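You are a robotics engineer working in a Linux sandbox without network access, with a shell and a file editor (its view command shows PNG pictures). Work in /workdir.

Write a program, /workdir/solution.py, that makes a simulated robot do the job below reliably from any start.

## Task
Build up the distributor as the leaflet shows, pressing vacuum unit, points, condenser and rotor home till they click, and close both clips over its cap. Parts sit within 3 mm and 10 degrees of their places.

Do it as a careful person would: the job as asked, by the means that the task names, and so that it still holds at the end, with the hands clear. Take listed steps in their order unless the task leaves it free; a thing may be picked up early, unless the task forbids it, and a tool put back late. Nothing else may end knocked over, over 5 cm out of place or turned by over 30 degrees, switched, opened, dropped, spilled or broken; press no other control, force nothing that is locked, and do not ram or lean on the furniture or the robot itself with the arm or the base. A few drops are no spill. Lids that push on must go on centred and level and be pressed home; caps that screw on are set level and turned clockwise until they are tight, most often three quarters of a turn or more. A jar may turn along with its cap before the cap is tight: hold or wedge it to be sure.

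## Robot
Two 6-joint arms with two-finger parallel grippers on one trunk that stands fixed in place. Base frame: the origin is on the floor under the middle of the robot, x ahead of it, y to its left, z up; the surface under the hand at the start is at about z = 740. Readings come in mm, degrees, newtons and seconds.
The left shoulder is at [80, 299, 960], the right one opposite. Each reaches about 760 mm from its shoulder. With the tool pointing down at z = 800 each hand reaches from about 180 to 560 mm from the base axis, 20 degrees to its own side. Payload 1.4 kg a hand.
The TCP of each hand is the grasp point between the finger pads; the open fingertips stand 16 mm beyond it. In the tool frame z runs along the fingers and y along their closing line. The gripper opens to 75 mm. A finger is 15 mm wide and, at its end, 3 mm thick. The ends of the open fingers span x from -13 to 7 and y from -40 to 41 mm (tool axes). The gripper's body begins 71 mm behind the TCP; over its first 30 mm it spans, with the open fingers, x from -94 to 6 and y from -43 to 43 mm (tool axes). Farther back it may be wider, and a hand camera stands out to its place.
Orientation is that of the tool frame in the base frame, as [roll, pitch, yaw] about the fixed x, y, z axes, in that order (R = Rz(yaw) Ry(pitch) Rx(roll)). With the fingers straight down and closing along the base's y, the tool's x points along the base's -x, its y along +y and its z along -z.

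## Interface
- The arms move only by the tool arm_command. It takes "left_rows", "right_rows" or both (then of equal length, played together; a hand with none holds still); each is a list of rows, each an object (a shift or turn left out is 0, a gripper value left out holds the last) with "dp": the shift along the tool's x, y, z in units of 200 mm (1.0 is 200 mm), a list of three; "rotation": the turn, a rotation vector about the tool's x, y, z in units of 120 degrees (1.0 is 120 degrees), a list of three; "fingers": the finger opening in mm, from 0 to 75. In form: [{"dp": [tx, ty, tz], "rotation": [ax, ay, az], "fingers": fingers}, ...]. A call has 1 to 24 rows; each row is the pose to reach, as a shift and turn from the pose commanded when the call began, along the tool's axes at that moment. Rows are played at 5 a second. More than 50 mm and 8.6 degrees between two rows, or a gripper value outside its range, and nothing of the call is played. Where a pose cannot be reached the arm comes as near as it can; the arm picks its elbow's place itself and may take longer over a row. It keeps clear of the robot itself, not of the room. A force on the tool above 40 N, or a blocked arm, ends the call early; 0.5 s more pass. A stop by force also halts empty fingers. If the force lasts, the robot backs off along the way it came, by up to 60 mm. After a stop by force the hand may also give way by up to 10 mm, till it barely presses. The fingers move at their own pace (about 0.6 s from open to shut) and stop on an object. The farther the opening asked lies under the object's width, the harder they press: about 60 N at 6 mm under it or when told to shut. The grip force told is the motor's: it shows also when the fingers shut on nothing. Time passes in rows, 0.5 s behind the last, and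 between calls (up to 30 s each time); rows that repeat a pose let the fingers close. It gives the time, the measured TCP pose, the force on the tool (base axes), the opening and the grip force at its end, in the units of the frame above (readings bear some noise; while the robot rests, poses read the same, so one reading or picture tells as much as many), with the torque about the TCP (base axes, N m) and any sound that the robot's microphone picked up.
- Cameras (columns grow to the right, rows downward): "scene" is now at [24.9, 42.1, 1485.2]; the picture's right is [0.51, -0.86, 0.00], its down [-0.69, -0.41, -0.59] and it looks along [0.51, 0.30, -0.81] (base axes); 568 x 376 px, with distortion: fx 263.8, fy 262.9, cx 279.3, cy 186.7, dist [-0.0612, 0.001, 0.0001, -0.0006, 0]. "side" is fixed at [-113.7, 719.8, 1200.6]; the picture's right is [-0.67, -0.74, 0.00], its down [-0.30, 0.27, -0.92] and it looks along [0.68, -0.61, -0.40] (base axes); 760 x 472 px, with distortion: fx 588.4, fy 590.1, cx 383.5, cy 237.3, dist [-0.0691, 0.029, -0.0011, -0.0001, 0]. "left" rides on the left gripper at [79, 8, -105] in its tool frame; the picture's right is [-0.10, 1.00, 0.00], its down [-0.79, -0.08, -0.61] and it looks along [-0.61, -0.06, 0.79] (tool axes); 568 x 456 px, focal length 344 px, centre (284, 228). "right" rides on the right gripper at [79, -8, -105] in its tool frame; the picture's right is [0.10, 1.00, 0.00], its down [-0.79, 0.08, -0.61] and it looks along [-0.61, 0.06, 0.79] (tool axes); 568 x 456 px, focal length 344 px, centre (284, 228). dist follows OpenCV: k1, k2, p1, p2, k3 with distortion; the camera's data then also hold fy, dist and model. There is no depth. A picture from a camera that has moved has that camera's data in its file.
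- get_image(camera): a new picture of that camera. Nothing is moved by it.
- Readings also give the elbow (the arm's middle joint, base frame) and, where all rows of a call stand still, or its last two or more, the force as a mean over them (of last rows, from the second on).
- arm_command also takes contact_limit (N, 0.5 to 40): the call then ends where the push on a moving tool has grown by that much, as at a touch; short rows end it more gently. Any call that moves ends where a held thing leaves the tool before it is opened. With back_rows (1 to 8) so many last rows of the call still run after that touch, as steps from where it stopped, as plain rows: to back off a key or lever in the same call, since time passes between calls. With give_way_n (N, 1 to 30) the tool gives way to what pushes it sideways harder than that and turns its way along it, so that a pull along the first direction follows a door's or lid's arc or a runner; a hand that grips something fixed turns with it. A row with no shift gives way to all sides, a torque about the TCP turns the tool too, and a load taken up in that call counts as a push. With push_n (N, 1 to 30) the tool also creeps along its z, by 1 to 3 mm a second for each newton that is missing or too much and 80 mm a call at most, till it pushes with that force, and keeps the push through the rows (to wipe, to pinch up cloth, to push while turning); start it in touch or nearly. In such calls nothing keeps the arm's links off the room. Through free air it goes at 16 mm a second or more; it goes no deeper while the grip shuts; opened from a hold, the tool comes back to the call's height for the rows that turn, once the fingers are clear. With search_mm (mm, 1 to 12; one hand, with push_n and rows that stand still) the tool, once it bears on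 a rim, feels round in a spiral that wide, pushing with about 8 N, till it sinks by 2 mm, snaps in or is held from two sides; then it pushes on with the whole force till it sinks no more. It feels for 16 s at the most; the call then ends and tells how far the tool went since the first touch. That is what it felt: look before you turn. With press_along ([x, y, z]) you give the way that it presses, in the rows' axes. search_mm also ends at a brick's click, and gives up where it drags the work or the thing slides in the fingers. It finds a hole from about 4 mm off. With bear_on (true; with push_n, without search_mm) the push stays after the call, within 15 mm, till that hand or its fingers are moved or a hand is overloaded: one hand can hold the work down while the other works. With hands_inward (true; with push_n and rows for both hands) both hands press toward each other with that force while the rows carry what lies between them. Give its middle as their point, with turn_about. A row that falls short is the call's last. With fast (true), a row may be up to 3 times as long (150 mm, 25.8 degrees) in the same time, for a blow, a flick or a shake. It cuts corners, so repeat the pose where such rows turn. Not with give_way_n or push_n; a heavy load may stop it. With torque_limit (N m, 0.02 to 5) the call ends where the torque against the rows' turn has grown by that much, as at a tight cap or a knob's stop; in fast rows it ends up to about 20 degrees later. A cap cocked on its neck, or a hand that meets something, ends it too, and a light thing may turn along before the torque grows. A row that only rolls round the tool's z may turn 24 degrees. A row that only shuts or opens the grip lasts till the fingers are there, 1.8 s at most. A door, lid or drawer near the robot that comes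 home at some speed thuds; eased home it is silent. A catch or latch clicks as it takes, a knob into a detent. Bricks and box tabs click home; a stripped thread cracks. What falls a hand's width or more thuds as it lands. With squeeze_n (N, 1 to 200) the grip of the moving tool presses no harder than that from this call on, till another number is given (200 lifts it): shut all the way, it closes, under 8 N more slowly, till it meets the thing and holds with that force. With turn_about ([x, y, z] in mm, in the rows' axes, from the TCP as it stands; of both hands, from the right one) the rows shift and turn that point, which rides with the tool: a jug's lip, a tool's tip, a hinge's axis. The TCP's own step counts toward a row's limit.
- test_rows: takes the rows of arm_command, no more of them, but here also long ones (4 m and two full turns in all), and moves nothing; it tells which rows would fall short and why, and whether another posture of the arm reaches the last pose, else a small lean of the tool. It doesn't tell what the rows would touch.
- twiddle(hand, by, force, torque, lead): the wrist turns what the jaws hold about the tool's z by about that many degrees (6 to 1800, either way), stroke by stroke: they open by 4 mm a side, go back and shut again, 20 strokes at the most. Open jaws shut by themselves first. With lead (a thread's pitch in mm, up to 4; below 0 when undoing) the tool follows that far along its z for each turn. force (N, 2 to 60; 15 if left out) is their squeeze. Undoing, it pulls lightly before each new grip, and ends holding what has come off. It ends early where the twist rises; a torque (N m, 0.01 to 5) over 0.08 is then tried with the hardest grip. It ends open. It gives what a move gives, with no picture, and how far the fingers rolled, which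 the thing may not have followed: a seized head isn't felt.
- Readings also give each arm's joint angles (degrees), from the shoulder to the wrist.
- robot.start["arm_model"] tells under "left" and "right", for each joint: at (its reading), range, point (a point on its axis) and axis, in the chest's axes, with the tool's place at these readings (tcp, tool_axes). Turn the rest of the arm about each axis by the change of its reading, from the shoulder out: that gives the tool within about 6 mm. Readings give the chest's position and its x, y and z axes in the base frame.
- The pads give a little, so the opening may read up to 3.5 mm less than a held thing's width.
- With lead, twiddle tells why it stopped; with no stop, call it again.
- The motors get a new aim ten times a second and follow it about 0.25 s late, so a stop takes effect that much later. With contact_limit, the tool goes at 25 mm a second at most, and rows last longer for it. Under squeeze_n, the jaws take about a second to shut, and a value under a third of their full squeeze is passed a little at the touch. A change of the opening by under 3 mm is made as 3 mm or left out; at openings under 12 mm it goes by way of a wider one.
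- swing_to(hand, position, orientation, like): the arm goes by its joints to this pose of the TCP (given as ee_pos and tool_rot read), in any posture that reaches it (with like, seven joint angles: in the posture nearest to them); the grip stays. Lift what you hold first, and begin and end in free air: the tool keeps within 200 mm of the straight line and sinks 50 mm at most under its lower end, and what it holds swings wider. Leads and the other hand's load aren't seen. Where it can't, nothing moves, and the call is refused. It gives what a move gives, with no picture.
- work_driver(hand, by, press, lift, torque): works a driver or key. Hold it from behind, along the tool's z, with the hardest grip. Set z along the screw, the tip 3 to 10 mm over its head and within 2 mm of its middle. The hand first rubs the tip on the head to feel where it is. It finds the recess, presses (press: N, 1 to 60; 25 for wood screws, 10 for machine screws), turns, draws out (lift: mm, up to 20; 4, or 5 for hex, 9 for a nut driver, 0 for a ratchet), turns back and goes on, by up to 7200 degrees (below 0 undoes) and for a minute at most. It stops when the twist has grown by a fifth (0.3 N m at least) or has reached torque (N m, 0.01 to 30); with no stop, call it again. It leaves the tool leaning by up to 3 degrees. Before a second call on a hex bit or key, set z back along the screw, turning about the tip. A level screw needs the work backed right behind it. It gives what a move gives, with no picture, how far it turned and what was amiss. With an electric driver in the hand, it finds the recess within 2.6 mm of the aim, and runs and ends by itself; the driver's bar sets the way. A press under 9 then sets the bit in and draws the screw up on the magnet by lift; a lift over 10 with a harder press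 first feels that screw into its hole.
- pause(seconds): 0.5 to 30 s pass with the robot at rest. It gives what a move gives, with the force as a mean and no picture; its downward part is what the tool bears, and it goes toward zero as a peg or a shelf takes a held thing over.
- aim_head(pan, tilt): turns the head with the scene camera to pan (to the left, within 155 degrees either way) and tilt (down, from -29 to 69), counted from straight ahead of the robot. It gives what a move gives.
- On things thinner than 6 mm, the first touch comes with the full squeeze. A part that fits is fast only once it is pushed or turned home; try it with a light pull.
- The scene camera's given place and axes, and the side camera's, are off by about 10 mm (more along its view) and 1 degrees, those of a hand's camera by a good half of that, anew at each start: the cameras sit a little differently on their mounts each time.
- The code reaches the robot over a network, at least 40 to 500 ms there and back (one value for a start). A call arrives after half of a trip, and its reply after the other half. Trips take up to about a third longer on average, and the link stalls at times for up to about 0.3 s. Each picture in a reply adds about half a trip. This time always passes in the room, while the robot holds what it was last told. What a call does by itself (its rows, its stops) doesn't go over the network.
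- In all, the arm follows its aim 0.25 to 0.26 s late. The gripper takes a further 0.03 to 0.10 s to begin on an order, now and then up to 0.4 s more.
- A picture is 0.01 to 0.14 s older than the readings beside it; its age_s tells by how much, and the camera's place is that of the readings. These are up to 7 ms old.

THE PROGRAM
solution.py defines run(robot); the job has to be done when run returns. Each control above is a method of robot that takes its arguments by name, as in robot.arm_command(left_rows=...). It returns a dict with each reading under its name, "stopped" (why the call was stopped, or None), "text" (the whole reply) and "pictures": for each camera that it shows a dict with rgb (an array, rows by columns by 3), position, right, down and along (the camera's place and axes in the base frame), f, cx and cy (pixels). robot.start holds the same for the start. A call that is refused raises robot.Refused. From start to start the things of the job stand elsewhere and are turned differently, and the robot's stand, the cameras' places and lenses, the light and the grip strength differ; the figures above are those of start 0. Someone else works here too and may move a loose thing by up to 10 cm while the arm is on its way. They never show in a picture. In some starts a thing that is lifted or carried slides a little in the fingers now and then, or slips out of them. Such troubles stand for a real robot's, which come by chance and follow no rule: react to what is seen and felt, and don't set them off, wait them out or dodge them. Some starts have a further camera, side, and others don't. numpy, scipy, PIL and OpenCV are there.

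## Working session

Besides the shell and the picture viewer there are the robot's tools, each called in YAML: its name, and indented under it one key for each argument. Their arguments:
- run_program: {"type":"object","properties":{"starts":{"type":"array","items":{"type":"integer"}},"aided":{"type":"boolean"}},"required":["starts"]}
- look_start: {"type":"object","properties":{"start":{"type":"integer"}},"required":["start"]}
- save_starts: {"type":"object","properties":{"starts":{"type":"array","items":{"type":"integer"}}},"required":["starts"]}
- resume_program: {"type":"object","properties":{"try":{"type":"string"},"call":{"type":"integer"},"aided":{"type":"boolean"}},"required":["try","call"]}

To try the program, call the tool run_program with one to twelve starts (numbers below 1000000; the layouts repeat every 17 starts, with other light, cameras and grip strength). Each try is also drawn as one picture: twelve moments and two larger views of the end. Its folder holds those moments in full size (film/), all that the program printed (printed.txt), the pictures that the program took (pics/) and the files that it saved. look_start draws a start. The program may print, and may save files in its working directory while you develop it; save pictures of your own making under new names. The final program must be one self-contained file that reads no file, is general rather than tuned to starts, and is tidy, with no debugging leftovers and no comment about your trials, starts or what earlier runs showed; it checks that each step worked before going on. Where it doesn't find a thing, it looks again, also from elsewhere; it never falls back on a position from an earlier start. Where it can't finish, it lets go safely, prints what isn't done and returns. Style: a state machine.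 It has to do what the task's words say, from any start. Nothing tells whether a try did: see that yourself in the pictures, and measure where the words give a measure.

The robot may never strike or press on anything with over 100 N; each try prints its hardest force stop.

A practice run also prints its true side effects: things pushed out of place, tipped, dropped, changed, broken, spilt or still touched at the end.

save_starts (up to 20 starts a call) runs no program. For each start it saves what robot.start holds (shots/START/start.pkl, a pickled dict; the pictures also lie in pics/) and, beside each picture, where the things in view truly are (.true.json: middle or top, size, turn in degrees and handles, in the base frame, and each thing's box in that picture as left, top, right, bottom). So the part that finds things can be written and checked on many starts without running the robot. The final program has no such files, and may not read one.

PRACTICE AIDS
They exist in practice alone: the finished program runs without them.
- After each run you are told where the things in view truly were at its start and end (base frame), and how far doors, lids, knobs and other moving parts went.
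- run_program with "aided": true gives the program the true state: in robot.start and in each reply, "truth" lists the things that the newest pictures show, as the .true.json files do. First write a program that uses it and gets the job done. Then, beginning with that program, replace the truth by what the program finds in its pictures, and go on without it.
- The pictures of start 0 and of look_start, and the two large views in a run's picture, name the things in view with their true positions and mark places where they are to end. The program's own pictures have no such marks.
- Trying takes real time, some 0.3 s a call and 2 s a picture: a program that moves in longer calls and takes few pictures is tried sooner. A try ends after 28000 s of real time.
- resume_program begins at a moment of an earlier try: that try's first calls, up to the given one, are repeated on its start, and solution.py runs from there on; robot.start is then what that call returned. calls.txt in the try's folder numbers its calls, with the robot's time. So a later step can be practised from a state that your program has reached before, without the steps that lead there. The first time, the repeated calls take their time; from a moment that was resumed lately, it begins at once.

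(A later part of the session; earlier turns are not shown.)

```bash
cd /workdir; cat src/g_crew.py; cat src/d_arm.py
```

```text
# ----------------------------------------------------------------------------------------------
# Moving about and looking
# ----------------------------------------------------------------------------------------------

LOOSE = [CAP, PLATE, SHAFT, VACUUM, ROTOR, BLOCK, POINTS, WEIGHT, WEIGHT, CONDENSER]


def clip_frame(housing, side, angle):
    return housing @ pose(rz(90 - 90 * side)) @ pose(rx(-angle), CLIP_PIVOT)


class Crew:
    """The two arms, of which one works while the other is parked, and what they know of the bench."""

    def __init__(self, robot):
        self.link = Link(robot)
        self.arms = [Arm(self.link, name) for name in ("left", "right")]
        self.world = World(self.arms)
        self.floor, self.working, self.visited = 130, None, []

    @property
    def housing(self):
        return self.world.find(HOUSING)[0]

    @staticmethod
    def parking(arm):
        return nominal_joints(arm.side, pose(DOWN, (200, 420 * arm.side, 980)))

    def park(self):
        if self.working:
            self.travel(self.working, self.parking(self.working))
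            self.working = None

    def travel(self, arm, goal, opening=None):
        """Takes an arm to joint angles on a route clear of everything known."""
        if self.working is not arm:
            self.park()
        self.working = arm
        paths = (route(self.world.things, arm, goal, self.floor, care) for care in (1, 0.6, 0.3, 0.1))
        path = goal is not None and next(filter(None, paths), None)
        if not path:
            raise Setback(f"the {arm.name} arm finds no route")
        arm.tweak = np.eye(4)
        if not arm.aim_known:
            arm.go(path[:1])
            arm.swing(path[0])
        arm.go(path)
        if opening is not None and abs(arm.opening - opening) > 2:
            arm.set_fingers(opening)

    @staticmethod
    def rise(arm, height):
        joints = raised(arm, arm.tool, height)
        if joints is not None:
            arm.go([joints])

    def look(self, arm):
        for old in self.world.views if not self.floor else []:
            old.picture = old.cover = None
        view = View(arm, self.link.picture(arm.name))
        if arm.load is None and len(self.world.mounts[arm]) < 5:
            self.world.measure_mount(view)
        return view

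    def look_at(self, point, distance, arms=None, worth=None):
        """Looks at a point from a good place that has not been used for it before."""
        options = []
        for arm in arms or self.arms:
            for cost, joints in viewpoints(self.world.things, arm, point, distance, self.floor):
                repeats = sum(other is arm and np.abs(joints - seen).max() < 12 for other, seen in self.visited[-12:])
                cost += 2 * repeats + 0.5 * (arm is not self.working) + norm(point - arm.foot) / 200
                options.append((cost - (worth(arm, joints) if worth else 0), arm, joints))
        for _, arm, joints in sorted(options, key=lambda option: option[0])[:6]:
            if arm is not self.working or route(self.world.things, arm, joints, self.floor):
                self.travel(arm, joints)
                self.visited.append((arm, joints))
                return self.look(arm)
        return None

    def sweep(self, interest, limit):
        """Yields views of the bench that go where the interest is greatest and use it up."""
        interest = interest.astype(np.float32)
        for _ in range(limit):
            smooth = cv2.GaussianBlur(interest, (0, 0), 40 / GRID_PACE)
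            point = GRID[np.unravel_index(smooth.argmax(), smooth.shape)]
            interest *= 1 - 0.6 * (np.linalg.norm(GRID - point, axis=2) < 70)
            view = self.look_at(point, 350) or self.look_at(point, 430)
            if view:
                yield view
                interest *= 1 - 0.8 * self.shown(view)

    def shown(self, view):
        """The part of the grid that a view shows well."""
        self.world.cover(view)
        return cv2.erode(view.shows(GRID)[1].astype(np.uint8), np.ones((13, 13), np.uint8))

    def bench(self):
        """The part of the grid that belongs to the job: round the housing and not under the leaflet."""
        x, y, _ = np.moveaxis(carry(inv(self.housing.frame), GRID), -1, 0)
        behind, beside, _ = np.moveaxis(carry(inv(self.world.find(LEAFLET)[0].frame), GRID), -1, 0)
        return (np.abs(x) < 250) & (np.abs(y) < 470) & ((behind < 0) | (np.abs(beside) > 210))

    def spot(self, view, kinds, region, anyhow=False):
        """Adds the things of these kinds that a view shows in a region to the map."""
        for kind in kinds:
            self.world.cover(view)
            rests = kind.rests if anyhow or kind is SHAFT else kind.rests[:2 if kind is POINTS else 1]
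            fits = [self.world.identify(view, kind, point, rests) for point in self.world.spots(view, kind, region)]
            fits = [fit for fit in fits if fit and fit.convincing]
            if fits:
                self.world.add(view, kind, max(fits, key=lambda fit: fit.score))

    def missing(self, kinds):
        return [kind for index, kind in enumerate(kinds) if kinds[:index].count(kind) >= len(self.world.find(kind))]

    def find_housing(self):
        ahead = (GRID[..., 0] > 320) & (np.linalg.norm(GRID[..., :2], axis=2) < 680)
        for view in self.sweep(ahead * np.exp(-(GRID[..., 1] / 400) ** 2) * (GRID[..., 0] < 560), 16):
            self.spot(view, [HOUSING], ahead)
            if self.world.find(HOUSING):
                return view
        raise Setback("the housing was not found")

    def calibrate(self, arm):
        """Looks at the housing from the places that tell most about an arm's errors."""
        def worth(_, joints):
            slopes = self.world.slopes_to(arm, joints, self.housing) / VIEW_NOISE[:, None]
            return 0.5 * np.linalg.slogdet(np.eye(6) + slopes @ self.world.covariance @ slopes.T)[1]

        views = []
        for _ in range(7):
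            view = (self.look_at(self.housing.middle, 250, [arm], worth)
                    or self.look_at(self.housing.middle, 400, [arm], worth))
            if view and self.world.track(view, self.housing):
                views.append(view)
            if view is None or len(views) == 4:
                break
        return views

    def survey(self):
        """Finds the housing, learns the arms' errors by it, and finds the leaflet and the parts."""
        self.world, self.working = World(self.arms), None
        for arm in sorted(self.arms, key=lambda arm: -arm.side * arm.tool[1, 3]):
            arm.swing(self.parking(arm))
        views = [self.find_housing()]
        self.world.things.append(Thing(LEAFLET, self.housing.frame @ shift(110, 0, 0)))
        for arm in sorted(self.arms, key=lambda arm: arm is not self.working):
            views += self.calibrate(arm)
        self.housing.anchor(np.eye(6) * 0.02 ** 2)
        self.world.things += [Thing(CLIP, clip_frame(self.housing.frame, side, CLIP_OPEN)) for side in (1, -1)]
        self.world.place_leaflet(views)
        interest = self.bench().astype(float)
        for view in views:
            self.spot(view, self.missing(LOOSE), self.bench())
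            interest *= 1 - 0.8 * self.shown(view)
        for count, view in enumerate(self.sweep(interest, 20)):
            views.append(view)
            self.study(view, self.missing(LOOSE), self.bench(), anyhow=count > 9)
            if not self.missing(LOOSE):
                break
        self.world.place_leaflet(views)
        self.floor = 0

    def study(self, view, kinds, region, anyhow):
        """Measures the large things that a view shows and looks for those that are missing."""
        for kind in (HOUSING, CAP, PLATE):
            for thing in self.world.find(kind):
                self.world.track(view, thing)
        self.spot(view, kinds, region, anyhow)
# ----------------------------------------------------------------------------------------------
# The arms: kinematics, and moves that allow for soft joints with friction
# ----------------------------------------------------------------------------------------------

JOINT_LOW = np.array([-148, -88, 22, -88, 2, -118.0])
JOINT_HIGH = np.array([173, 118, 175, 88, 178, 118.0])
STIFFNESS = np.array([80, 80, 80, 10, 10, 10]) * DEG
FRICTION = np.array([0.32, 0.7, 0.32, 0.27, 0.35, 0.3])
BACKLASH = 0.1
FOREARM, FOREARM_ANGLE = math.hypot(245, 60), heading((245, 60))

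# An arm's errors: the shift of its foot, its joints' zeros, their sag per metre of lever, and the
# step from the wrist's nominal tool to the fingers.
ERRORS_MEAN = np.array([0] * 9 + [0, 1.5, 0.3, 4.5, 4.5, 0] + [-1.9, 0, -1.8, 0, 0, 0])
ERRORS_SPREAD = np.array([9, 9, 6] + [1.5, 1.5, 1.5, 2.5, 2, 2] + [0.01, 0.8, 0.8, 2.5, 3, 0.01]
                         + [1, 1, 1.5, 0.2, 0.2, 0.2])


class Setback(Exception):
    """A step did not go as planned."""


def link_frames(side, joints):
    """The frames of the six joints and of the tool."""
    frames = [pose(rz(-side * joints[0]), (60, 300 * side, 960))]
    for link in ((ry(joints[1]), (20, 0, 0)), (ry(joints[2] - 90), (0, 0, 264)), (ry(joints[3] - 90), (245, 0, 60)),
                 (rx(side * (joints[4] - 90)), (0, 0, -74)), (rz(side * joints[5]),), (DOWN, (-44, 0, -166.3))):
        frames.append(frames[-1] @ pose(*link))
    return np.array(frames)


def joint_axes(side, frames):
    return frames[range(6), :3, [2, 1, 1, 1, 0, 2]] * np.array([-side, 1, 1, 1, side, side])[:, None]


def joint_slopes(side, frames, frame):
    """The step that a frame on the hand takes, in its own axes, per degree of each joint."""
    axes = joint_axes(side, frames)
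    shifts = np.cross(axes, frame[:3, 3] - frames[:6, :3, 3]) * DEG
    return np.hstack([shifts @ frame[:3, :3], axes @ frame[:3, :3]]).T


def levers(side, joints):
    """The lever of the hand's weight about each joint, in metres."""
    frames = link_frames(side, joints)
    reach, axes = carry(frames[6], (-34, 0, -100)) - frames[:6, :3, 3], joint_axes(side, frames)
    return (reach[:, 0] * axes[:, 1] - reach[:, 1] * axes[:, 0]) / 1000


def nominal_joints(side, tool):
    """The joint angles for a tool pose, or None where it is out of reach."""
    wrist = carry(tool, (-44, 0, -166.3)) - (60, 300 * side, 960)
    turn = rz(-heading(wrist)) @ tool[:3, :3] @ DOWN
    pitch, roll = heading((turn[2, 2], turn[0, 2])), -math.asin(min(max(turn[1, 2], -1), 1)) / DEG
    out, up = math.hypot(*wrist[:2]) - 20 + 74 * sin(pitch), wrist[2] + 74 * cos(pitch)
    straight = (out ** 2 + up ** 2 - 264 ** 2 - FOREARM ** 2) / (2 * 264 * FOREARM)
    if abs(straight) > 1:
        return None
    bend = math.acos(straight) / DEG
    shoulder = heading((up, out)) - heading((264 + FOREARM * straight, FOREARM * sin(bend)))
    elbow = bend + FOREARM_ANGLE
    return np.array([-side * heading(wrist), shoulder, elbow, wrap(pitch - shoulder - elbow + 180),
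                     90 + side * roll, side * heading((turn[1, 1], turn[1, 0]))])


def joint_room(joints):
    """How many degrees the joint nearest to its limit has left."""
    return -1.0 if joints is None else float(np.minimum(joints - JOINT_LOW, JOINT_HIGH - joints).min())


def nominal_mount(side):
    along = unit([-0.6092, -0.0597 * side, 0.7907])
    down = unit(np.cross(along, [-0.0975 * side, 0.9952, 0]))
    return pose(np.array([np.cross(down, along), down, along]).T, (79.3, 7.7 * side, -104.8))


class Link:
    """The line to the robot: keeps the newest readings and counts the clicks heard, less the pops."""

    def __init__(self, robot):
        self.robot, self.readings, self.clicks = robot, robot.start, 0

    def call(self, control, **arguments):
        try:
            self.readings = getattr(self.robot, control)(**arguments)
        except self.robot.Refused as refusal:
            raise Setback(f"{control} was refused: {refusal}") from None
        return self.listen(self.readings)

    def listen(self, reply):
        heard = str(reply.get("heard"))
        self.clicks += heard.count("snap") + heard.count("click") - heard.count("pop")
        return reply

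    def picture(self, camera):
        return Picture(self.listen(self.robot.get_image(camera=camera))["pictures"][camera])


class Arm:
    """One arm. Joint angles are those that it reads; poses are the true ones, as far as known."""

    def __init__(self, link, name):
        self.link, self.name, self.side = link, name, 1 if name == "left" else -1
        self.foot = np.array([60, 300 * self.side, TABLE])
        self.errors = ERRORS_MEAN.copy()
        self.mount = nominal_mount(self.side)
        self.lead, self.drift, self.slack = np.array([FRICTION, -FRICTION]), np.zeros(6), np.zeros(6)
        self.aim, self.aim_known = self.joints, False
        self.load, self.tweak = None, np.eye(4)

    def reading(self, key):
        return self.link.readings[f"{self.name}_{key}"]

    @property
    def joints(self):
        turn = Rotation.from_euler("xyz", self.reading("tool_rot"), degrees=True).as_matrix()
        joints = np.delete(self.reading("joint angles"), 2)
        frames = link_frames(self.side, joints)
        slopes = joint_slopes(self.side, frames, frames[6])
        miss = step_between(frames[6], pose(turn, self.reading("ee_pos")))
        trust = slopes.T * [0.2, 0.2, 0.2, 1, 1, 1]
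        return joints + np.linalg.solve(trust @ slopes + np.eye(6), trust @ miss) + self.slack

    @property
    def opening(self):
        return self.reading("opening")

    @property
    def force(self):
        return np.array(self.link.readings.get(f"{self.name}_mean force", self.reading("wrist_force")))

    @property
    def tool(self):
        return self.tool_at(self.joints) @ self.tweak

    def true_frames(self, joints):
        frames = link_frames(self.side, joints + self.errors[3:9] + self.errors[9:15] * levers(self.side, joints))
        frames[:, :3, 3] += self.errors[:3]
        frames[6] = frames[6] @ step_pose(self.errors[15:])
        return frames

    def tool_at(self, joints):
        return self.true_frames(joints)[6]

    def camera_slopes(self, joints):
        """The camera's pose, and the step that it takes for each of the arm's errors."""
        frames = self.true_frames(joints)
        camera = frames[6] @ self.mount
        slopes = joint_slopes(self.side, frames, camera)
        return camera, np.hstack([np.vstack([camera[:3, :3].T, np.zeros((3, 3))]), slopes,
                                  slopes * levers(self.side, joints), adjoint(inv(self.mount))])

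    def joints_for(self, tool):
        """The joint angles that truly put the tool there, or None."""
        bare = shift(*-self.errors[:3]) @ tool @ inv(step_pose(self.errors[15:]))
        joints = nominal_joints(self.side, bare)
        if joints is None:
            return None
        joints -= self.errors[3:9]
        return joints - self.errors[9:15] * levers(self.side, joints)

    def reach(self, tool):
        joints = self.joints_for(tool @ inv(self.tweak))
        if joint_room(joints) < 0:
            raise Setback(f"the {self.name} arm cannot reach a pose")
        return joints

    def strain(self, force, point, joints=None):
        """How far the joints must be aimed beyond their places to press with a force at a point."""
        slopes = joint_slopes(self.side, self.true_frames(self.joints if joints is None else joints), pose(at=point))
        return slopes[:3].T @ force / (1000 * DEG * STIFFNESS)

    def burden(self):
        """The strain that carries the load."""
        if self.load is None:
            return np.zeros(6)
        return self.strain(self.load.kind.weight * UP, carry(self.tool, self.load.middle))

    def play(self, aims, fingers=None, **options):
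        """Aims the joints at these angles in turn, five a second."""
        steps, last, self.drift = [], self.aim, np.zeros(6)
        for aim in aims:
            aim = np.clip(aim, JOINT_LOW - [0, 0, 4, 0, 0, 0], JOINT_HIGH)
            way = step_between(link_frames(self.side, last)[6], link_frames(self.side, aim)[6])
            count = math.ceil(max(norm(way[:3]) / 44, norm(way[3:]) / 8, 0.5))
            steps += list(np.linspace(last, aim, count + 1)[1:])
            last = aim
        self.take_up_slack(steps)
        for first in range(0, len(steps), 24):
            start = link_frames(self.side, self.aim)[6]
            ways = [step_between(start, link_frames(self.side, aim)[6]) for aim in steps[first:first + 24]]
            rows = [{"dp": (way[:3] / 200).tolist(), "rotation": (way[3:] / 120).tolist()} for way in ways]
            if fingers is not None:
                rows[0]["fingers"] = float(fingers)
            reply = self.link.call("arm_command", **{f"{self.name}_rows": rows}, **options)
            self.aim = steps[first + len(rows) - 1]
            if reply["stopped"] or "out of reach" in reply["text"]:
                self.aim, self.aim_known = self.joints, False
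                raise Setback(f"the {self.name} arm was stopped: {reply['stopped'] or 'out of reach'}")

    def take_up_slack(self, aims):
        """Follows the backlash of the first joint, the one that no weight holds to one side."""
        link, drag = self.joints[0], FRICTION[0] - BACKLASH
        motor = link - self.slack[0]
        for aim in aims:
            motor = np.clip(motor, aim[0] - drag, aim[0] + drag)
            link = np.clip(link, motor - BACKLASH, motor + BACKLASH)
        self.slack[0] = link - motor

    def swing(self, joints):
        """Goes to these joint angles through free air, which also makes the aim known."""
        tool = link_frames(self.side, joints)[6]
        angles = Rotation.from_matrix(tool[:3, :3]).as_euler("xyz", degrees=True)
        self.take_up_slack([joints])
        reply = self.link.call("swing_to", hand=self.name, position=tool[:3, 3].tolist(),
                               orientation=angles.tolist(), like=np.insert(joints, 2, 0).tolist())
        self.aim_known = not reply["stopped"]
        self.aim = joints if self.aim_known else self.joints

    def set_fingers(self, opening, **options):
        self.play([self.aim] * 4, fingers=min(max(opening, 0), 75), **options)

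    def line(self, goal, pace):
        """Joint angles along a straight line to a tool pose, at so many millimetres a row."""
        start = self.tool
        way = step_between(start, goal)
        count = math.ceil(max(norm(way[:3]), 3 * norm(way[3:]), 0.01) / pace)
        return [self.reach(blend(start, goal, k / count)) for k in range(1, count + 1)]

    def follow(self, path, load=0, free=True):
        """Goes along joint angles, aiming each joint ahead by as much as friction holds it back."""
        start, strain = self.joints, self.burden() + load
        lag = self.aim - start - self.burden()
        leads = np.where(self.drift == [[1], [-1]], lag, self.lead)
        lead, ways, place, aims = np.clip(lag, leads[1], leads[0]), np.zeros(6), start, []
        for index, joints in enumerate(path):
            ahead = path[min(index + 3, len(path) - 1)] - place
            ways = np.where(np.abs(ahead) > 0.06, np.sign(ahead), ways)
            lead = np.select([ways > 0, ways < 0], leads, lead)
            if not aims:
                rows = math.ceil(np.abs(start + lead + strain - self.aim).max() / 0.4)
                aims += list(np.linspace(self.aim, start + lead + strain, min(rows, 6) + 1)[1:])
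            aims.append(joints + lead + strain)
            place = joints
        self.play(aims)
        if free:
            lag = self.aim - self.joints - strain
            self.drift = ways * (ways * (self.joints - start) > 0.1) * (np.abs(lag) < FRICTION + 1)
            self.lead += 0.2 * (self.drift == [[1], [-1]]) * (lag - self.lead)

    def bear(self, stages, point):
        """Eases the aim from stage to stage, each of them joint angles and a force to press with at a point."""
        aims = [self.aim]
        for joints, force in stages:
            strain = self.strain(force, point)
            aim = joints + strain + np.clip(2 * strain, self.lead[1], self.lead[0]) + self.burden()
            aims += list(np.linspace(aims[-1], aim, min(math.ceil(np.abs(aim - aims[-1]).max() / 0.8), 6) + 2)[1:])
        self.play(aims[1:])

    def go(self, corners):
        """Goes briskly from one set of joint angles to the next, and slows down toward the last."""
        path, self.drift = [self.joints], np.zeros(6)
        for corner in corners:
            way = step_between(self.tool_at(path[-1]), self.tool_at(corner))
            count = math.ceil(max(norm(way[:3]) / 28, norm(way[3:]) / 6.5, np.abs(corner - path[-1]).max() / 6) - 0.02)
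            path += list(np.linspace(path[-1], corner, count + 1)[1:])
        if len(path) > 1:
            self.follow(path[1:-1] + [path[-2] + share * (path[-1] - path[-2]) for share in (0.6, 0.85, 1)], free=False)

    def glide(self, goal, pace=1.5, free=True):
        self.follow(self.line(goal, pace), free=free)

    def settle(self, goal, tolerance):
        """Glides to a pose, and again while the readings show the fingertips too far from it."""
        for _ in range(4):
            self.glide(goal)
            if norm(carry(self.tool - goal, (0, 0, 10))) < tolerance:
                break
```

```bash
cd /workdir; cat src/e_world.py; cat t46.py ck.py
```

```text
# ----------------------------------------------------------------------------------------------
# The map: where things are and how the arms err, adjusted to everything seen so far
# ----------------------------------------------------------------------------------------------

VIEW_NOISE = np.array([0.35, 0.35, 0.35, 0.1, 0.1, 0.1])
FIT_NOISE = np.array([0.1, 0.1, 0.1, 0.15, 0.15, 0.15])
MOUNT_SPREAD = np.array([5, 5, 5, 0.6, 0.6, 0.6])
SLIP_SPREAD = np.array([4, 0.7, 4, 4, 12, 6])
SNUG_SPREAD = np.array([0.4, 0.4, 0.2, 0.25, 0.25, 2.5])
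ASKEW_SPREAD = np.array([2, 2, 3, 3, 3, 6])
GRID_PACE = 3.0
GRID = np.stack(np.meshgrid(np.arange(150, 850, GRID_PACE), np.arange(-720, 720, GRID_PACE), [TABLE]), axis=-1)[:, :, 0]


def doubt_about(frame, point, spread):
    """The covariance of a frame's step from spreads along and about the base's axes at a point."""
    turn = adjoint(inv(frame) @ pose(at=point)) * spread
    return turn @ turn.T


def resting_doubt(kind, frame, place, turn):
    """The covariance of a thing that lies on the bench somewhere near a frame."""
    height, tilt = (0.2, 0.15) if kind.axis is None else (2, 5)
    doubt = doubt_about(frame, carry(frame, kind.mesh.middle), [place, place, height, tilt, tilt, turn])
    if kind is SHAFT:
        doubt[5, 5] += 15 ** 2
    return doubt


class Thing:
    """A thing at one place. Once it is moved, a new one stands for it."""

    def __init__(self, kind, frame, doubt=None):
        self.kind, self.frame = kind, frame
        self.anchor(np.eye(6) if doubt is None else doubt)

    def anchor(self, doubt):
        self.prior, self.doubt = self.frame, doubt

    @property
    def middle(self):
        return carry(self.frame, self.kind.mesh.middle)

    @property
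    def aloft(self):
        return carry(self.frame, self.kind.mesh.points)[:, 2].min() > TABLE + 15


def near_place(kind, place, spread):
    return Thing(kind, place, doubt_about(place, place[:3, 3], spread))


class View:
    """A picture by an arm's camera, and the things that were measured in it."""

    def __init__(self, arm, picture):
        self.arm, self.picture, self.sightings, self.noise = arm, picture, [], np.zeros(6)
        joints = arm.joints
        taken = nominal_joints(arm.side, picture.frame @ inv(nominal_mount(arm.side)))
        self.joints = joints if taken is None or np.abs(taken - joints).max() > 0.5 else (joints + taken + arm.slack) / 2
        self.hand, self.cover = hand_mesh(arm.opening), None

    @property
    def camera(self):
        return self.arm.tool_at(self.joints) @ self.arm.mount @ step_pose(self.noise)

    def shows(self, points):
        """The pixels of points, and whether they are uncovered and near enough to be made out."""
        seen = carry(inv(self.camera), points)
        pixels = self.picture.project(seen)
        near = (seen[..., 2] > 50) & (np.linalg.norm(seen, axis=-1) < 560)
        return pixels, near & self.picture.holds(pixels) & (sample(self.cover, pixels) == 0)


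class World:
    def __init__(self, arms):
        self.arms, self.things, self.marks, self.views = arms, [], [], []
        self.mounts = {arm: [] for arm in arms}
        self.covariance = np.diag(np.tile(ERRORS_SPREAD, 2) ** 2)

    def find(self, kind):
        return [thing for thing in self.things if thing.kind is kind]

    def columns(self, item):
        if item in self.arms:
            return 21 * self.arms.index(item) + np.arange(21)
        return 42 + 6 * self.marks.index(item) + np.arange(6)

    def adjust(self, rounds=1):
        """Improves the arms' errors and the places of the things by least squares."""
        for _ in range(rounds):
            size = 42 + 6 * len(self.marks)
            normal, pull, solved = np.zeros((size, size)), np.zeros(size), []
            for arm in self.arms:
                columns = self.columns(arm)
                normal[columns, columns] = 1 / ERRORS_SPREAD ** 2
                pull[columns] = (ERRORS_MEAN - arm.errors) / ERRORS_SPREAD ** 2
            for mark in self.marks:
                columns, trust = self.columns(mark), np.linalg.inv(mark.doubt)
                normal[np.ix_(columns, columns)] = trust
                pull[columns] = -trust @ step_between(mark.prior, mark.frame)
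            for view in self.views:
                columns, slopes, miss, noise = self.equations(view)
                trust = np.linalg.inv(np.eye(len(miss)) + noise @ noise.T)
                if view is not self.views[-1]:
                    trust /= 1 + miss @ trust @ miss / (6 * len(miss))
                normal[np.ix_(columns, columns)] += slopes.T @ trust @ slopes
                pull[columns] += slopes.T @ trust @ miss
                solved = columns, slopes, miss, noise.T @ trust
            self.covariance = np.linalg.inv(normal)
            step = self.covariance @ pull
            for arm in self.arms:
                arm.errors = arm.errors + step[self.columns(arm)]
            for mark in self.marks:
                mark.frame = mark.frame @ step_pose(step[self.columns(mark)])
            columns, slopes, miss, gain = solved
            self.views[-1].noise = VIEW_NOISE * (gain @ (miss - slopes @ step[columns]))

    def equations(self, view):
        camera, by_errors = view.arm.camera_slopes(view.joints)
        count = len(view.sightings)
        columns, slopes = [self.columns(view.arm)], np.zeros((6 * count, 21 + 6 * count))
        miss, noise = np.zeros(6 * count), np.zeros((6 * count, 6))
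        for index, (mark, seen, beyond, weight) in enumerate(view.sightings):
            rows, expected = slice(6 * index, 6 * index + 6), inv(camera) @ mark.frame
            by_camera = -weight @ adjoint(inv(expected))
            slopes[rows, :21], slopes[rows, 21 + 6 * index:27 + 6 * index] = by_camera @ by_errors, weight
            miss[rows], noise[rows] = weight @ (step_between(expected, seen) + beyond), by_camera * VIEW_NOISE
            columns.append(self.columns(mark))
        return np.concatenate(columns), slopes, miss, noise

    def record(self, view, thing, fit):
        """Adds what a fit tells to the map."""
        if thing not in self.marks:
            self.marks.append(thing)
        if view not in self.views:
            self.views.append(view)
        grip = np.linalg.inv(np.linalg.inv(fit.grip + 1e-6 * np.eye(6)) + np.diag(FIT_NOISE ** 2))
        if thing.kind is VACUUM:
            grip[3], grip[:, 3] = 0, 0
        values, vectors = np.linalg.eigh(grip)
        view.sightings.append((thing, fit.frame, fit.held_back(), (vectors * np.sqrt(np.maximum(values, 0))).T))
        self.adjust(3 if len(self.views) < 14 else 1)
        if view is self.views[-1]:
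            view.arm.tweak = view.arm.mount @ step_pose(view.noise) @ inv(view.arm.mount)

    def slopes_to(self, arm, joints, thing):
        """How the pose that a camera sees of a thing changes with each unknown of the map."""
        camera, by_errors = arm.camera_slopes(joints)
        slopes = np.zeros((6, len(self.covariance)))
        slopes[:, self.columns(arm)] = -adjoint(inv(thing.frame) @ camera) @ by_errors
        if thing in self.marks:
            slopes[:, self.columns(thing)] = np.eye(6)
        return slopes

    def doubt(self, view, thing):
        """The covariance of a thing's pose as the view's camera has it."""
        slopes = self.slopes_to(view.arm, view.joints, thing)
        noise = adjoint(inv(thing.frame) @ view.camera) * VIEW_NOISE
        return slopes @ self.covariance @ slopes.T + noise @ noise.T + (0 if thing in self.marks else thing.doubt)

    def screens(self, view, kind, frame, leave_out=None):
        """The hand and the things that may cover a thing in the view or stand behind it."""
        back = inv(view.camera)
        line = carry(back @ frame, kind.mesh.middle)
        bodies = [(view.hand, inv(view.arm.mount))]
        if view.arm.load not in (None, leave_out):
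            bodies.append((view.arm.load.kind.mesh, inv(view.arm.mount) @ view.arm.load.frame))
        for other in self.things:
            middle = carry(back, other.middle)
            apart = angle_between(line, middle) * DEG
            if other is not leave_out and apart < 1.1 * (kind.mesh.radius / norm(line)
                                                         + other.kind.mesh.radius / norm(middle)):
                bodies.append((other.kind.mesh, back @ other.frame))
        return bodies

    def fit(self, view, thing):
        """A fit of the thing that starts where the view ought to show it, or None if it cannot."""
        frame = inv(view.camera) @ thing.frame
        middle = carry(frame, thing.kind.mesh.middle)
        margin = 0.6 * thing.kind.mesh.radius * view.picture.focal / max(middle[2], 1)
        if middle[2] < 50 or not view.picture.holds(view.picture.project(middle), -margin):
            return None
        return Fit(view.picture, thing.kind.mesh, frame, 2 * self.doubt(view, thing),
                   self.screens(view, thing.kind, thing.frame, thing))

    def measure(self, view, thing):
        """The fit of a thing that a view shows about where it ought to be, or None."""
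        fit = self.fit(view, thing)
        return fit if fit and fit.slide().shown >= 0.12 and fit.settle().plausible else None

    def track(self, view, thing):
        """Measures a known thing in a view and tells whether it was seen there."""
        fit = self.measure(view, thing)
        if fit:
            self.record(view, thing, fit)
        return fit is not None

    def track_seated(self, view, old, place):
        """Replaces a thing by what a view shows of it, if anything: snug in its place or clearly askew."""
        self.things.remove(old)
        things = [near_place(old.kind, place, spread) for spread in (SNUG_SPREAD, ASKEW_SPREAD)]
        snug, askew = (self.measure(view, thing) for thing in things)
        thing, fit = (things[1], askew) if askew and (not snug or askew.beats(snug)) else (things[0], snug)
        self.things.append(thing if fit else old)
        if fit:
            self.record(view, thing, fit)
        return self.things[-1]

    def track_load(self, view, *guesses):
        """Measures how the load sits in the fingers, or has slipped there, and tells whether it was seen."""
        arm, load = view.arm, view.arm.load
        back, others = inv(arm.mount), self.screens(view, load.kind, arm.tool @ load.frame, load)
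        fit = Fit(view.picture, load.kind.mesh, back @ load.prior, load.doubt, others)
        fit.frame = back @ load.frame
        wide, down = doubt_about(load.frame, np.zeros(3), SLIP_SPREAD), unit(-arm.tool[2, :3] * [1, 0, 1])
        if fit.settle().score < 0.75:
            guesses += tuple(shift(*(way * down)) @ load.frame for way in (7, 14, 21) if way < load.kind.mesh.radius / 2)
        slipped = max((Fit(view.picture, load.kind.mesh, back @ frame, wide, others).slide().settle()
                       for frame in (load.frame, *guesses)), key=lambda other: (other.beats(fit), other.score))
        fit = slipped if slipped.beats(fit) else fit
        if fit.plausible:
            load.frame = arm.mount @ fit.frame
            if fit is slipped:
                load.anchor(load.doubt + wide / 4)
        self.noted(view, fit)
        return fit.plausible

    def noted(self, view, fit):
        pass

    def find_again(self, view, old):
        """Replaces a thing by what a view shows of it at its place or nearby, if anything."""
        if old.aloft and self.track(view, old):
            return old
        kind = old.kind
        self.things.remove(old)
        same = not old.aloft and self.fit(view, Thing(kind, old.frame, resting_doubt(kind, old.frame, 3, 5)))
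        same = same and same.slide().settle()
        fits = [self.identify(view, kind, old.middle, kind.rests)]
        if not any(fit and fit.convincing for fit in [same] + fits):
            self.cover(view)
            near = np.linalg.norm(GRID - old.middle, axis=2) < 140
            fits += [self.identify(view, kind, point, kind.rests) for point in self.spots(view, kind, near)]
        best = max((fit for fit in fits if fit and fit.convincing), key=lambda fit: fit.score, default=None)
        if same and same.plausible and (best is None or same.score > best.score - 0.04):
            best = same
        return best and self.add(view, kind, best)

    def orient(self, view, cap):
        """Replaces the cap by one that is turned as its lugs show, or returns None if they are not clear."""
        frame, supports = inv(view.camera) @ cap.frame, []
        others = [(BARE_CAP, frame)] + self.screens(view, CAP, cap.frame, cap)
        for turn in (0, 60, 120):
            outline = Outline(view.picture, LUGS, frame @ pose(rz(turn)), others, 1.5)
            if len(outline.pixels) < 8:
                return None
            _, trust = match_edges(*edge_peaks(view.picture, outline, 3), np.zeros(len(outline.pixels)), 1)
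            supports.append(trust @ outline.length / (outline.length.sum() + 10))
        if max(supports) < max(0.3, np.median(supports) + 0.17):
            return None
        frame = cap.frame @ pose(rz(60 * np.argmax(supports)))
        self.things.remove(cap)
        self.things.append(Thing(CAP, frame, resting_doubt(CAP, frame, 2, 2)))
        return self.things[-1]

    def measure_mount(self, view):
        """Learns how the camera sits on the hand from where it shows the fingers."""
        arm, found = view.arm, self.mounts[view.arm]
        nominal = nominal_mount(arm.side)
        turn = adjoint(nominal) * MOUNT_SPREAD
        fit = FingerFit(view.picture, view.hand, inv(nominal), turn @ turn.T).slide().settle()
        if fit.support > 0.4:
            found.append(step_between(nominal, inv(fit.frame)))
            arm.mount = nominal @ step_pose(np.median(found, axis=0))

    def cover(self, view):
        """Marks what the hand and the known things take up in a view."""
        back, picture = inv(view.camera), view.picture
        cover = np.zeros(picture.size[::-1], np.uint8)
        for mesh, frame in [(view.hand, inv(view.arm.mount))] + [(t.kind.mesh, back @ t.frame) for t in self.things]:
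            corners = carry(frame, mesh.points)[mesh.faces]
            for triangle in np.rint(picture.project(corners[corners[:, :, 2].min(axis=1) > 5])).astype(np.int32):
                cv2.fillConvexPoly(cover, triangle, 1)
        view.cover = cv2.dilate(cover, np.ones((5, 5), np.uint8))

    def place_leaflet(self, views):
        """Finds the leaflet behind the housing by the rim of its paper."""
        self.things = [thing for thing in self.things if thing.kind is not LEAFLET]
        rim = [((0, y, 0), (0, 0, 1)) for y in np.linspace(-200, 200, 21)]
        rim += [((0, 210 * side, z), (0, -side, 0)) for z in np.linspace(10, 130, 8) for side in (-1, 1)]
        points = np.array([np.add(point, np.multiply(inward, step)) for step in (5, -5) for point, inward in rim])
        signs, housing = np.repeat([1, -1], len(rim)), self.find(HOUSING)[0].frame
        shifts = np.array([(x, y, 0) for x in range(90, 230, 4) for y in range(-100, 101, 5)]) @ housing[:3, :3].T
        frames = [housing @ pose(rz(turn)) for turn in np.arange(-9, 9.1, 1.5)]
        scores = np.zeros((len(frames), len(shifts)))
        for view in views:
            self.cover(view)
            for score, frame in zip(scores, frames):
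                pixels, free = view.shows(carry(frame, points @ ry(27).T) + shifts[:, None])
                paper = np.maximum(view.picture.evidence(pixels, PAPER), 0) * free
                score += paper @ signs
        turn, place = np.unravel_index(scores.argmax(), scores.shape)
        self.things.append(Thing(LEAFLET, shift(*shifts[place]) @ frames[turn]))

    @staticmethod
    def spots(view, kind, region):
        """The points in a region of the grid where the colours hint at a kind of thing, best first."""
        points, size = GRID + carry(kind.rests[0], kind.mesh.middle), kind.mesh.radius / GRID_PACE
        pixels, free = view.shows(points)
        hints = np.maximum(view.picture.evidence(pixels, kind.key), 0) * (free & region)
        hints = cv2.GaussianBlur(hints.astype(np.float32), (0, 0), 0.45 * size)
        peaks = (hints == cv2.dilate(hints, np.ones((2 * int(size) + 1,) * 2, np.uint8))) & (hints > 0.12)
        return points[peaks][np.argsort(-hints[peaks])][:4]

    def identify(self, view, kind, spot, rests):
        """The best fit of a kind of thing that lies at a spot in one of these ways, or None."""
        tries, eye = [], view.camera[:3, 3]
        for rest in rests:
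            height = carry(rest, kind.mesh.middle)[2] + TABLE
            x, y, _ = spot + (eye - spot) * (height - spot[2]) / (eye[2] - spot[2])
            for turn in range(0, kind.period if rest[2, 2] > 0.99 else 360, 120 if kind in (PLATE, CAP) else 22):
                frame = pose(rz(turn), (x, y, TABLE)) @ rest
                fit = self.fit(view, Thing(kind, frame, resting_doubt(kind, frame, 0.15 * kind.mesh.radius + 3, 10)))
                if fit and fit.slide().colour > 0.2 and fit.shown > 0.3:
                    tries.append(fit)
        if kind is HOUSING:
            tries = [fit for fit in tries if (view.camera @ fit.frame)[:2, 0] @ spot[:2] > 0]
        tries = [fit.settle((3, 2, 1.3)) for fit in sorted(tries, key=lambda fit: -fit.colour)[:4]]
        return self.best_turn(kind, max(tries, key=lambda fit: fit.score)) if tries else None

    @staticmethod
    def best_turn(kind, fit):
        """Tries the turns about its axis that make a thing look nearly the same."""
        if fit.support < 0.2:
            return fit
        tries = [fit.turned(turn).settle((2, 1.3)) for turn in range(kind.lookalike, kind.period, kind.lookalike)]
        return max([fit] + tries, key=lambda fit: fit.score).settle((1.1, 0.8))

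    def add(self, view, kind, fit):
        """Puts a thing that was found on the bench into the map."""
        frame = kind.lying_near(view.camera @ fit.frame)
        self.things.append(Thing(kind, frame, resting_doubt(kind, frame, 30, 20)))
        self.record(view, self.things[-1], fit)
        return self.things[-1]
from ck import *
run,call,kind=sys.argv[1],int(sys.argv[2]),globals()[sys.argv[3]]
job=load(run,call); part=[t for t in job.loose if t.kind is kind][0]
H=inv(job.housing.frame)
print('part in housing frame',carry(H,part.middle),heading((H@part.frame)[:,0]), 'foot', carry(H,job.arms[1].foot), carry(H,job.arms[0].foot))
for t in job.world.things: print(' ',t.kind.name,carry(H,t.middle).round())
P=job.planner(part,job.others(part))
def parts(tool,opening):
    out={}
    for t in P.others:
        pts=carry(inv(tool)@t.frame,t.kind.cloud)
        g=hand_gaps(pts,opening).min()
        if g<6:
            body = box_gap(pts, (-94, -50, -105), (12, 50, -66)).min(); motor=(box_gap(pts, (-44, 0, -170), (-44, 0, -105)) - 38).min(); cam=(box_gap(pts, (0, -8, CAMERA_MIDDLE[2]), CAMERA_MIDDLE + (0, 8, 0)) - CAMERA_RADIUS).min()
            out[t.kind.name]=np.round([g,body,motor,cam],1)
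    return out
def desc(g,F):
    T=H@F@g.tool; return f"w{g.width} dir{heading(T[:,2]):.0f} tilt{angle_between(T[:3,2],-UP):.0f} lean{T[2,1]:.2f} turn{heading(g.tool[:,1]):.0f}"
G=eval(sys.argv[4]) if len(sys.argv)>4 else GRASPS[kind]
ch=[(a,g) for a in job.arms for g in G]+[(a,s) for a in job.arms for g in G for s in g.skewed(kind,part.frame)]
c=P.reachable(part.frame,ch)
res=[(P.room(part.frame@g.tool,g.opening),cost,a,g) for (a,g),cost in c.items()]
for r,cost,a,g in sorted(res,key=lambda x:x[1]+(10-x[0])**2/6)[:8]: print(' ',a.name,f'room {r:.1f} cost {cost:.1f}',desc(g,part.frame),a.joints_for(part.frame@g.tool).round(), parts(part.frame@g.tool,g.opening))
"""load a checkpoint offline: from ck import *; job=load(RUN,CALL)"""
import os,sys,glob
os.makedirs('/tmp/off',exist_ok=True); _cwd=os.getcwd(); os.chdir('/tmp/off')
for _f in sorted(glob.glob('/workdir/src/[a-h]_*.py'))+['/workdir/src/z_dev.py']: exec(compile(open(_f).read(),_f,'exec'),globals())
LOG=sys.stdout
def load(run,call): return restore(None,run,call)[0]
def tape(run):
    f=open(sorted(glob.glob(f'/workdir/runs/{run}*/tape.pkl'),key=len)[0],'rb'); out=[]
    while True:
        try: out.append(pickle.load(f))
        except EOFError: return out
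```

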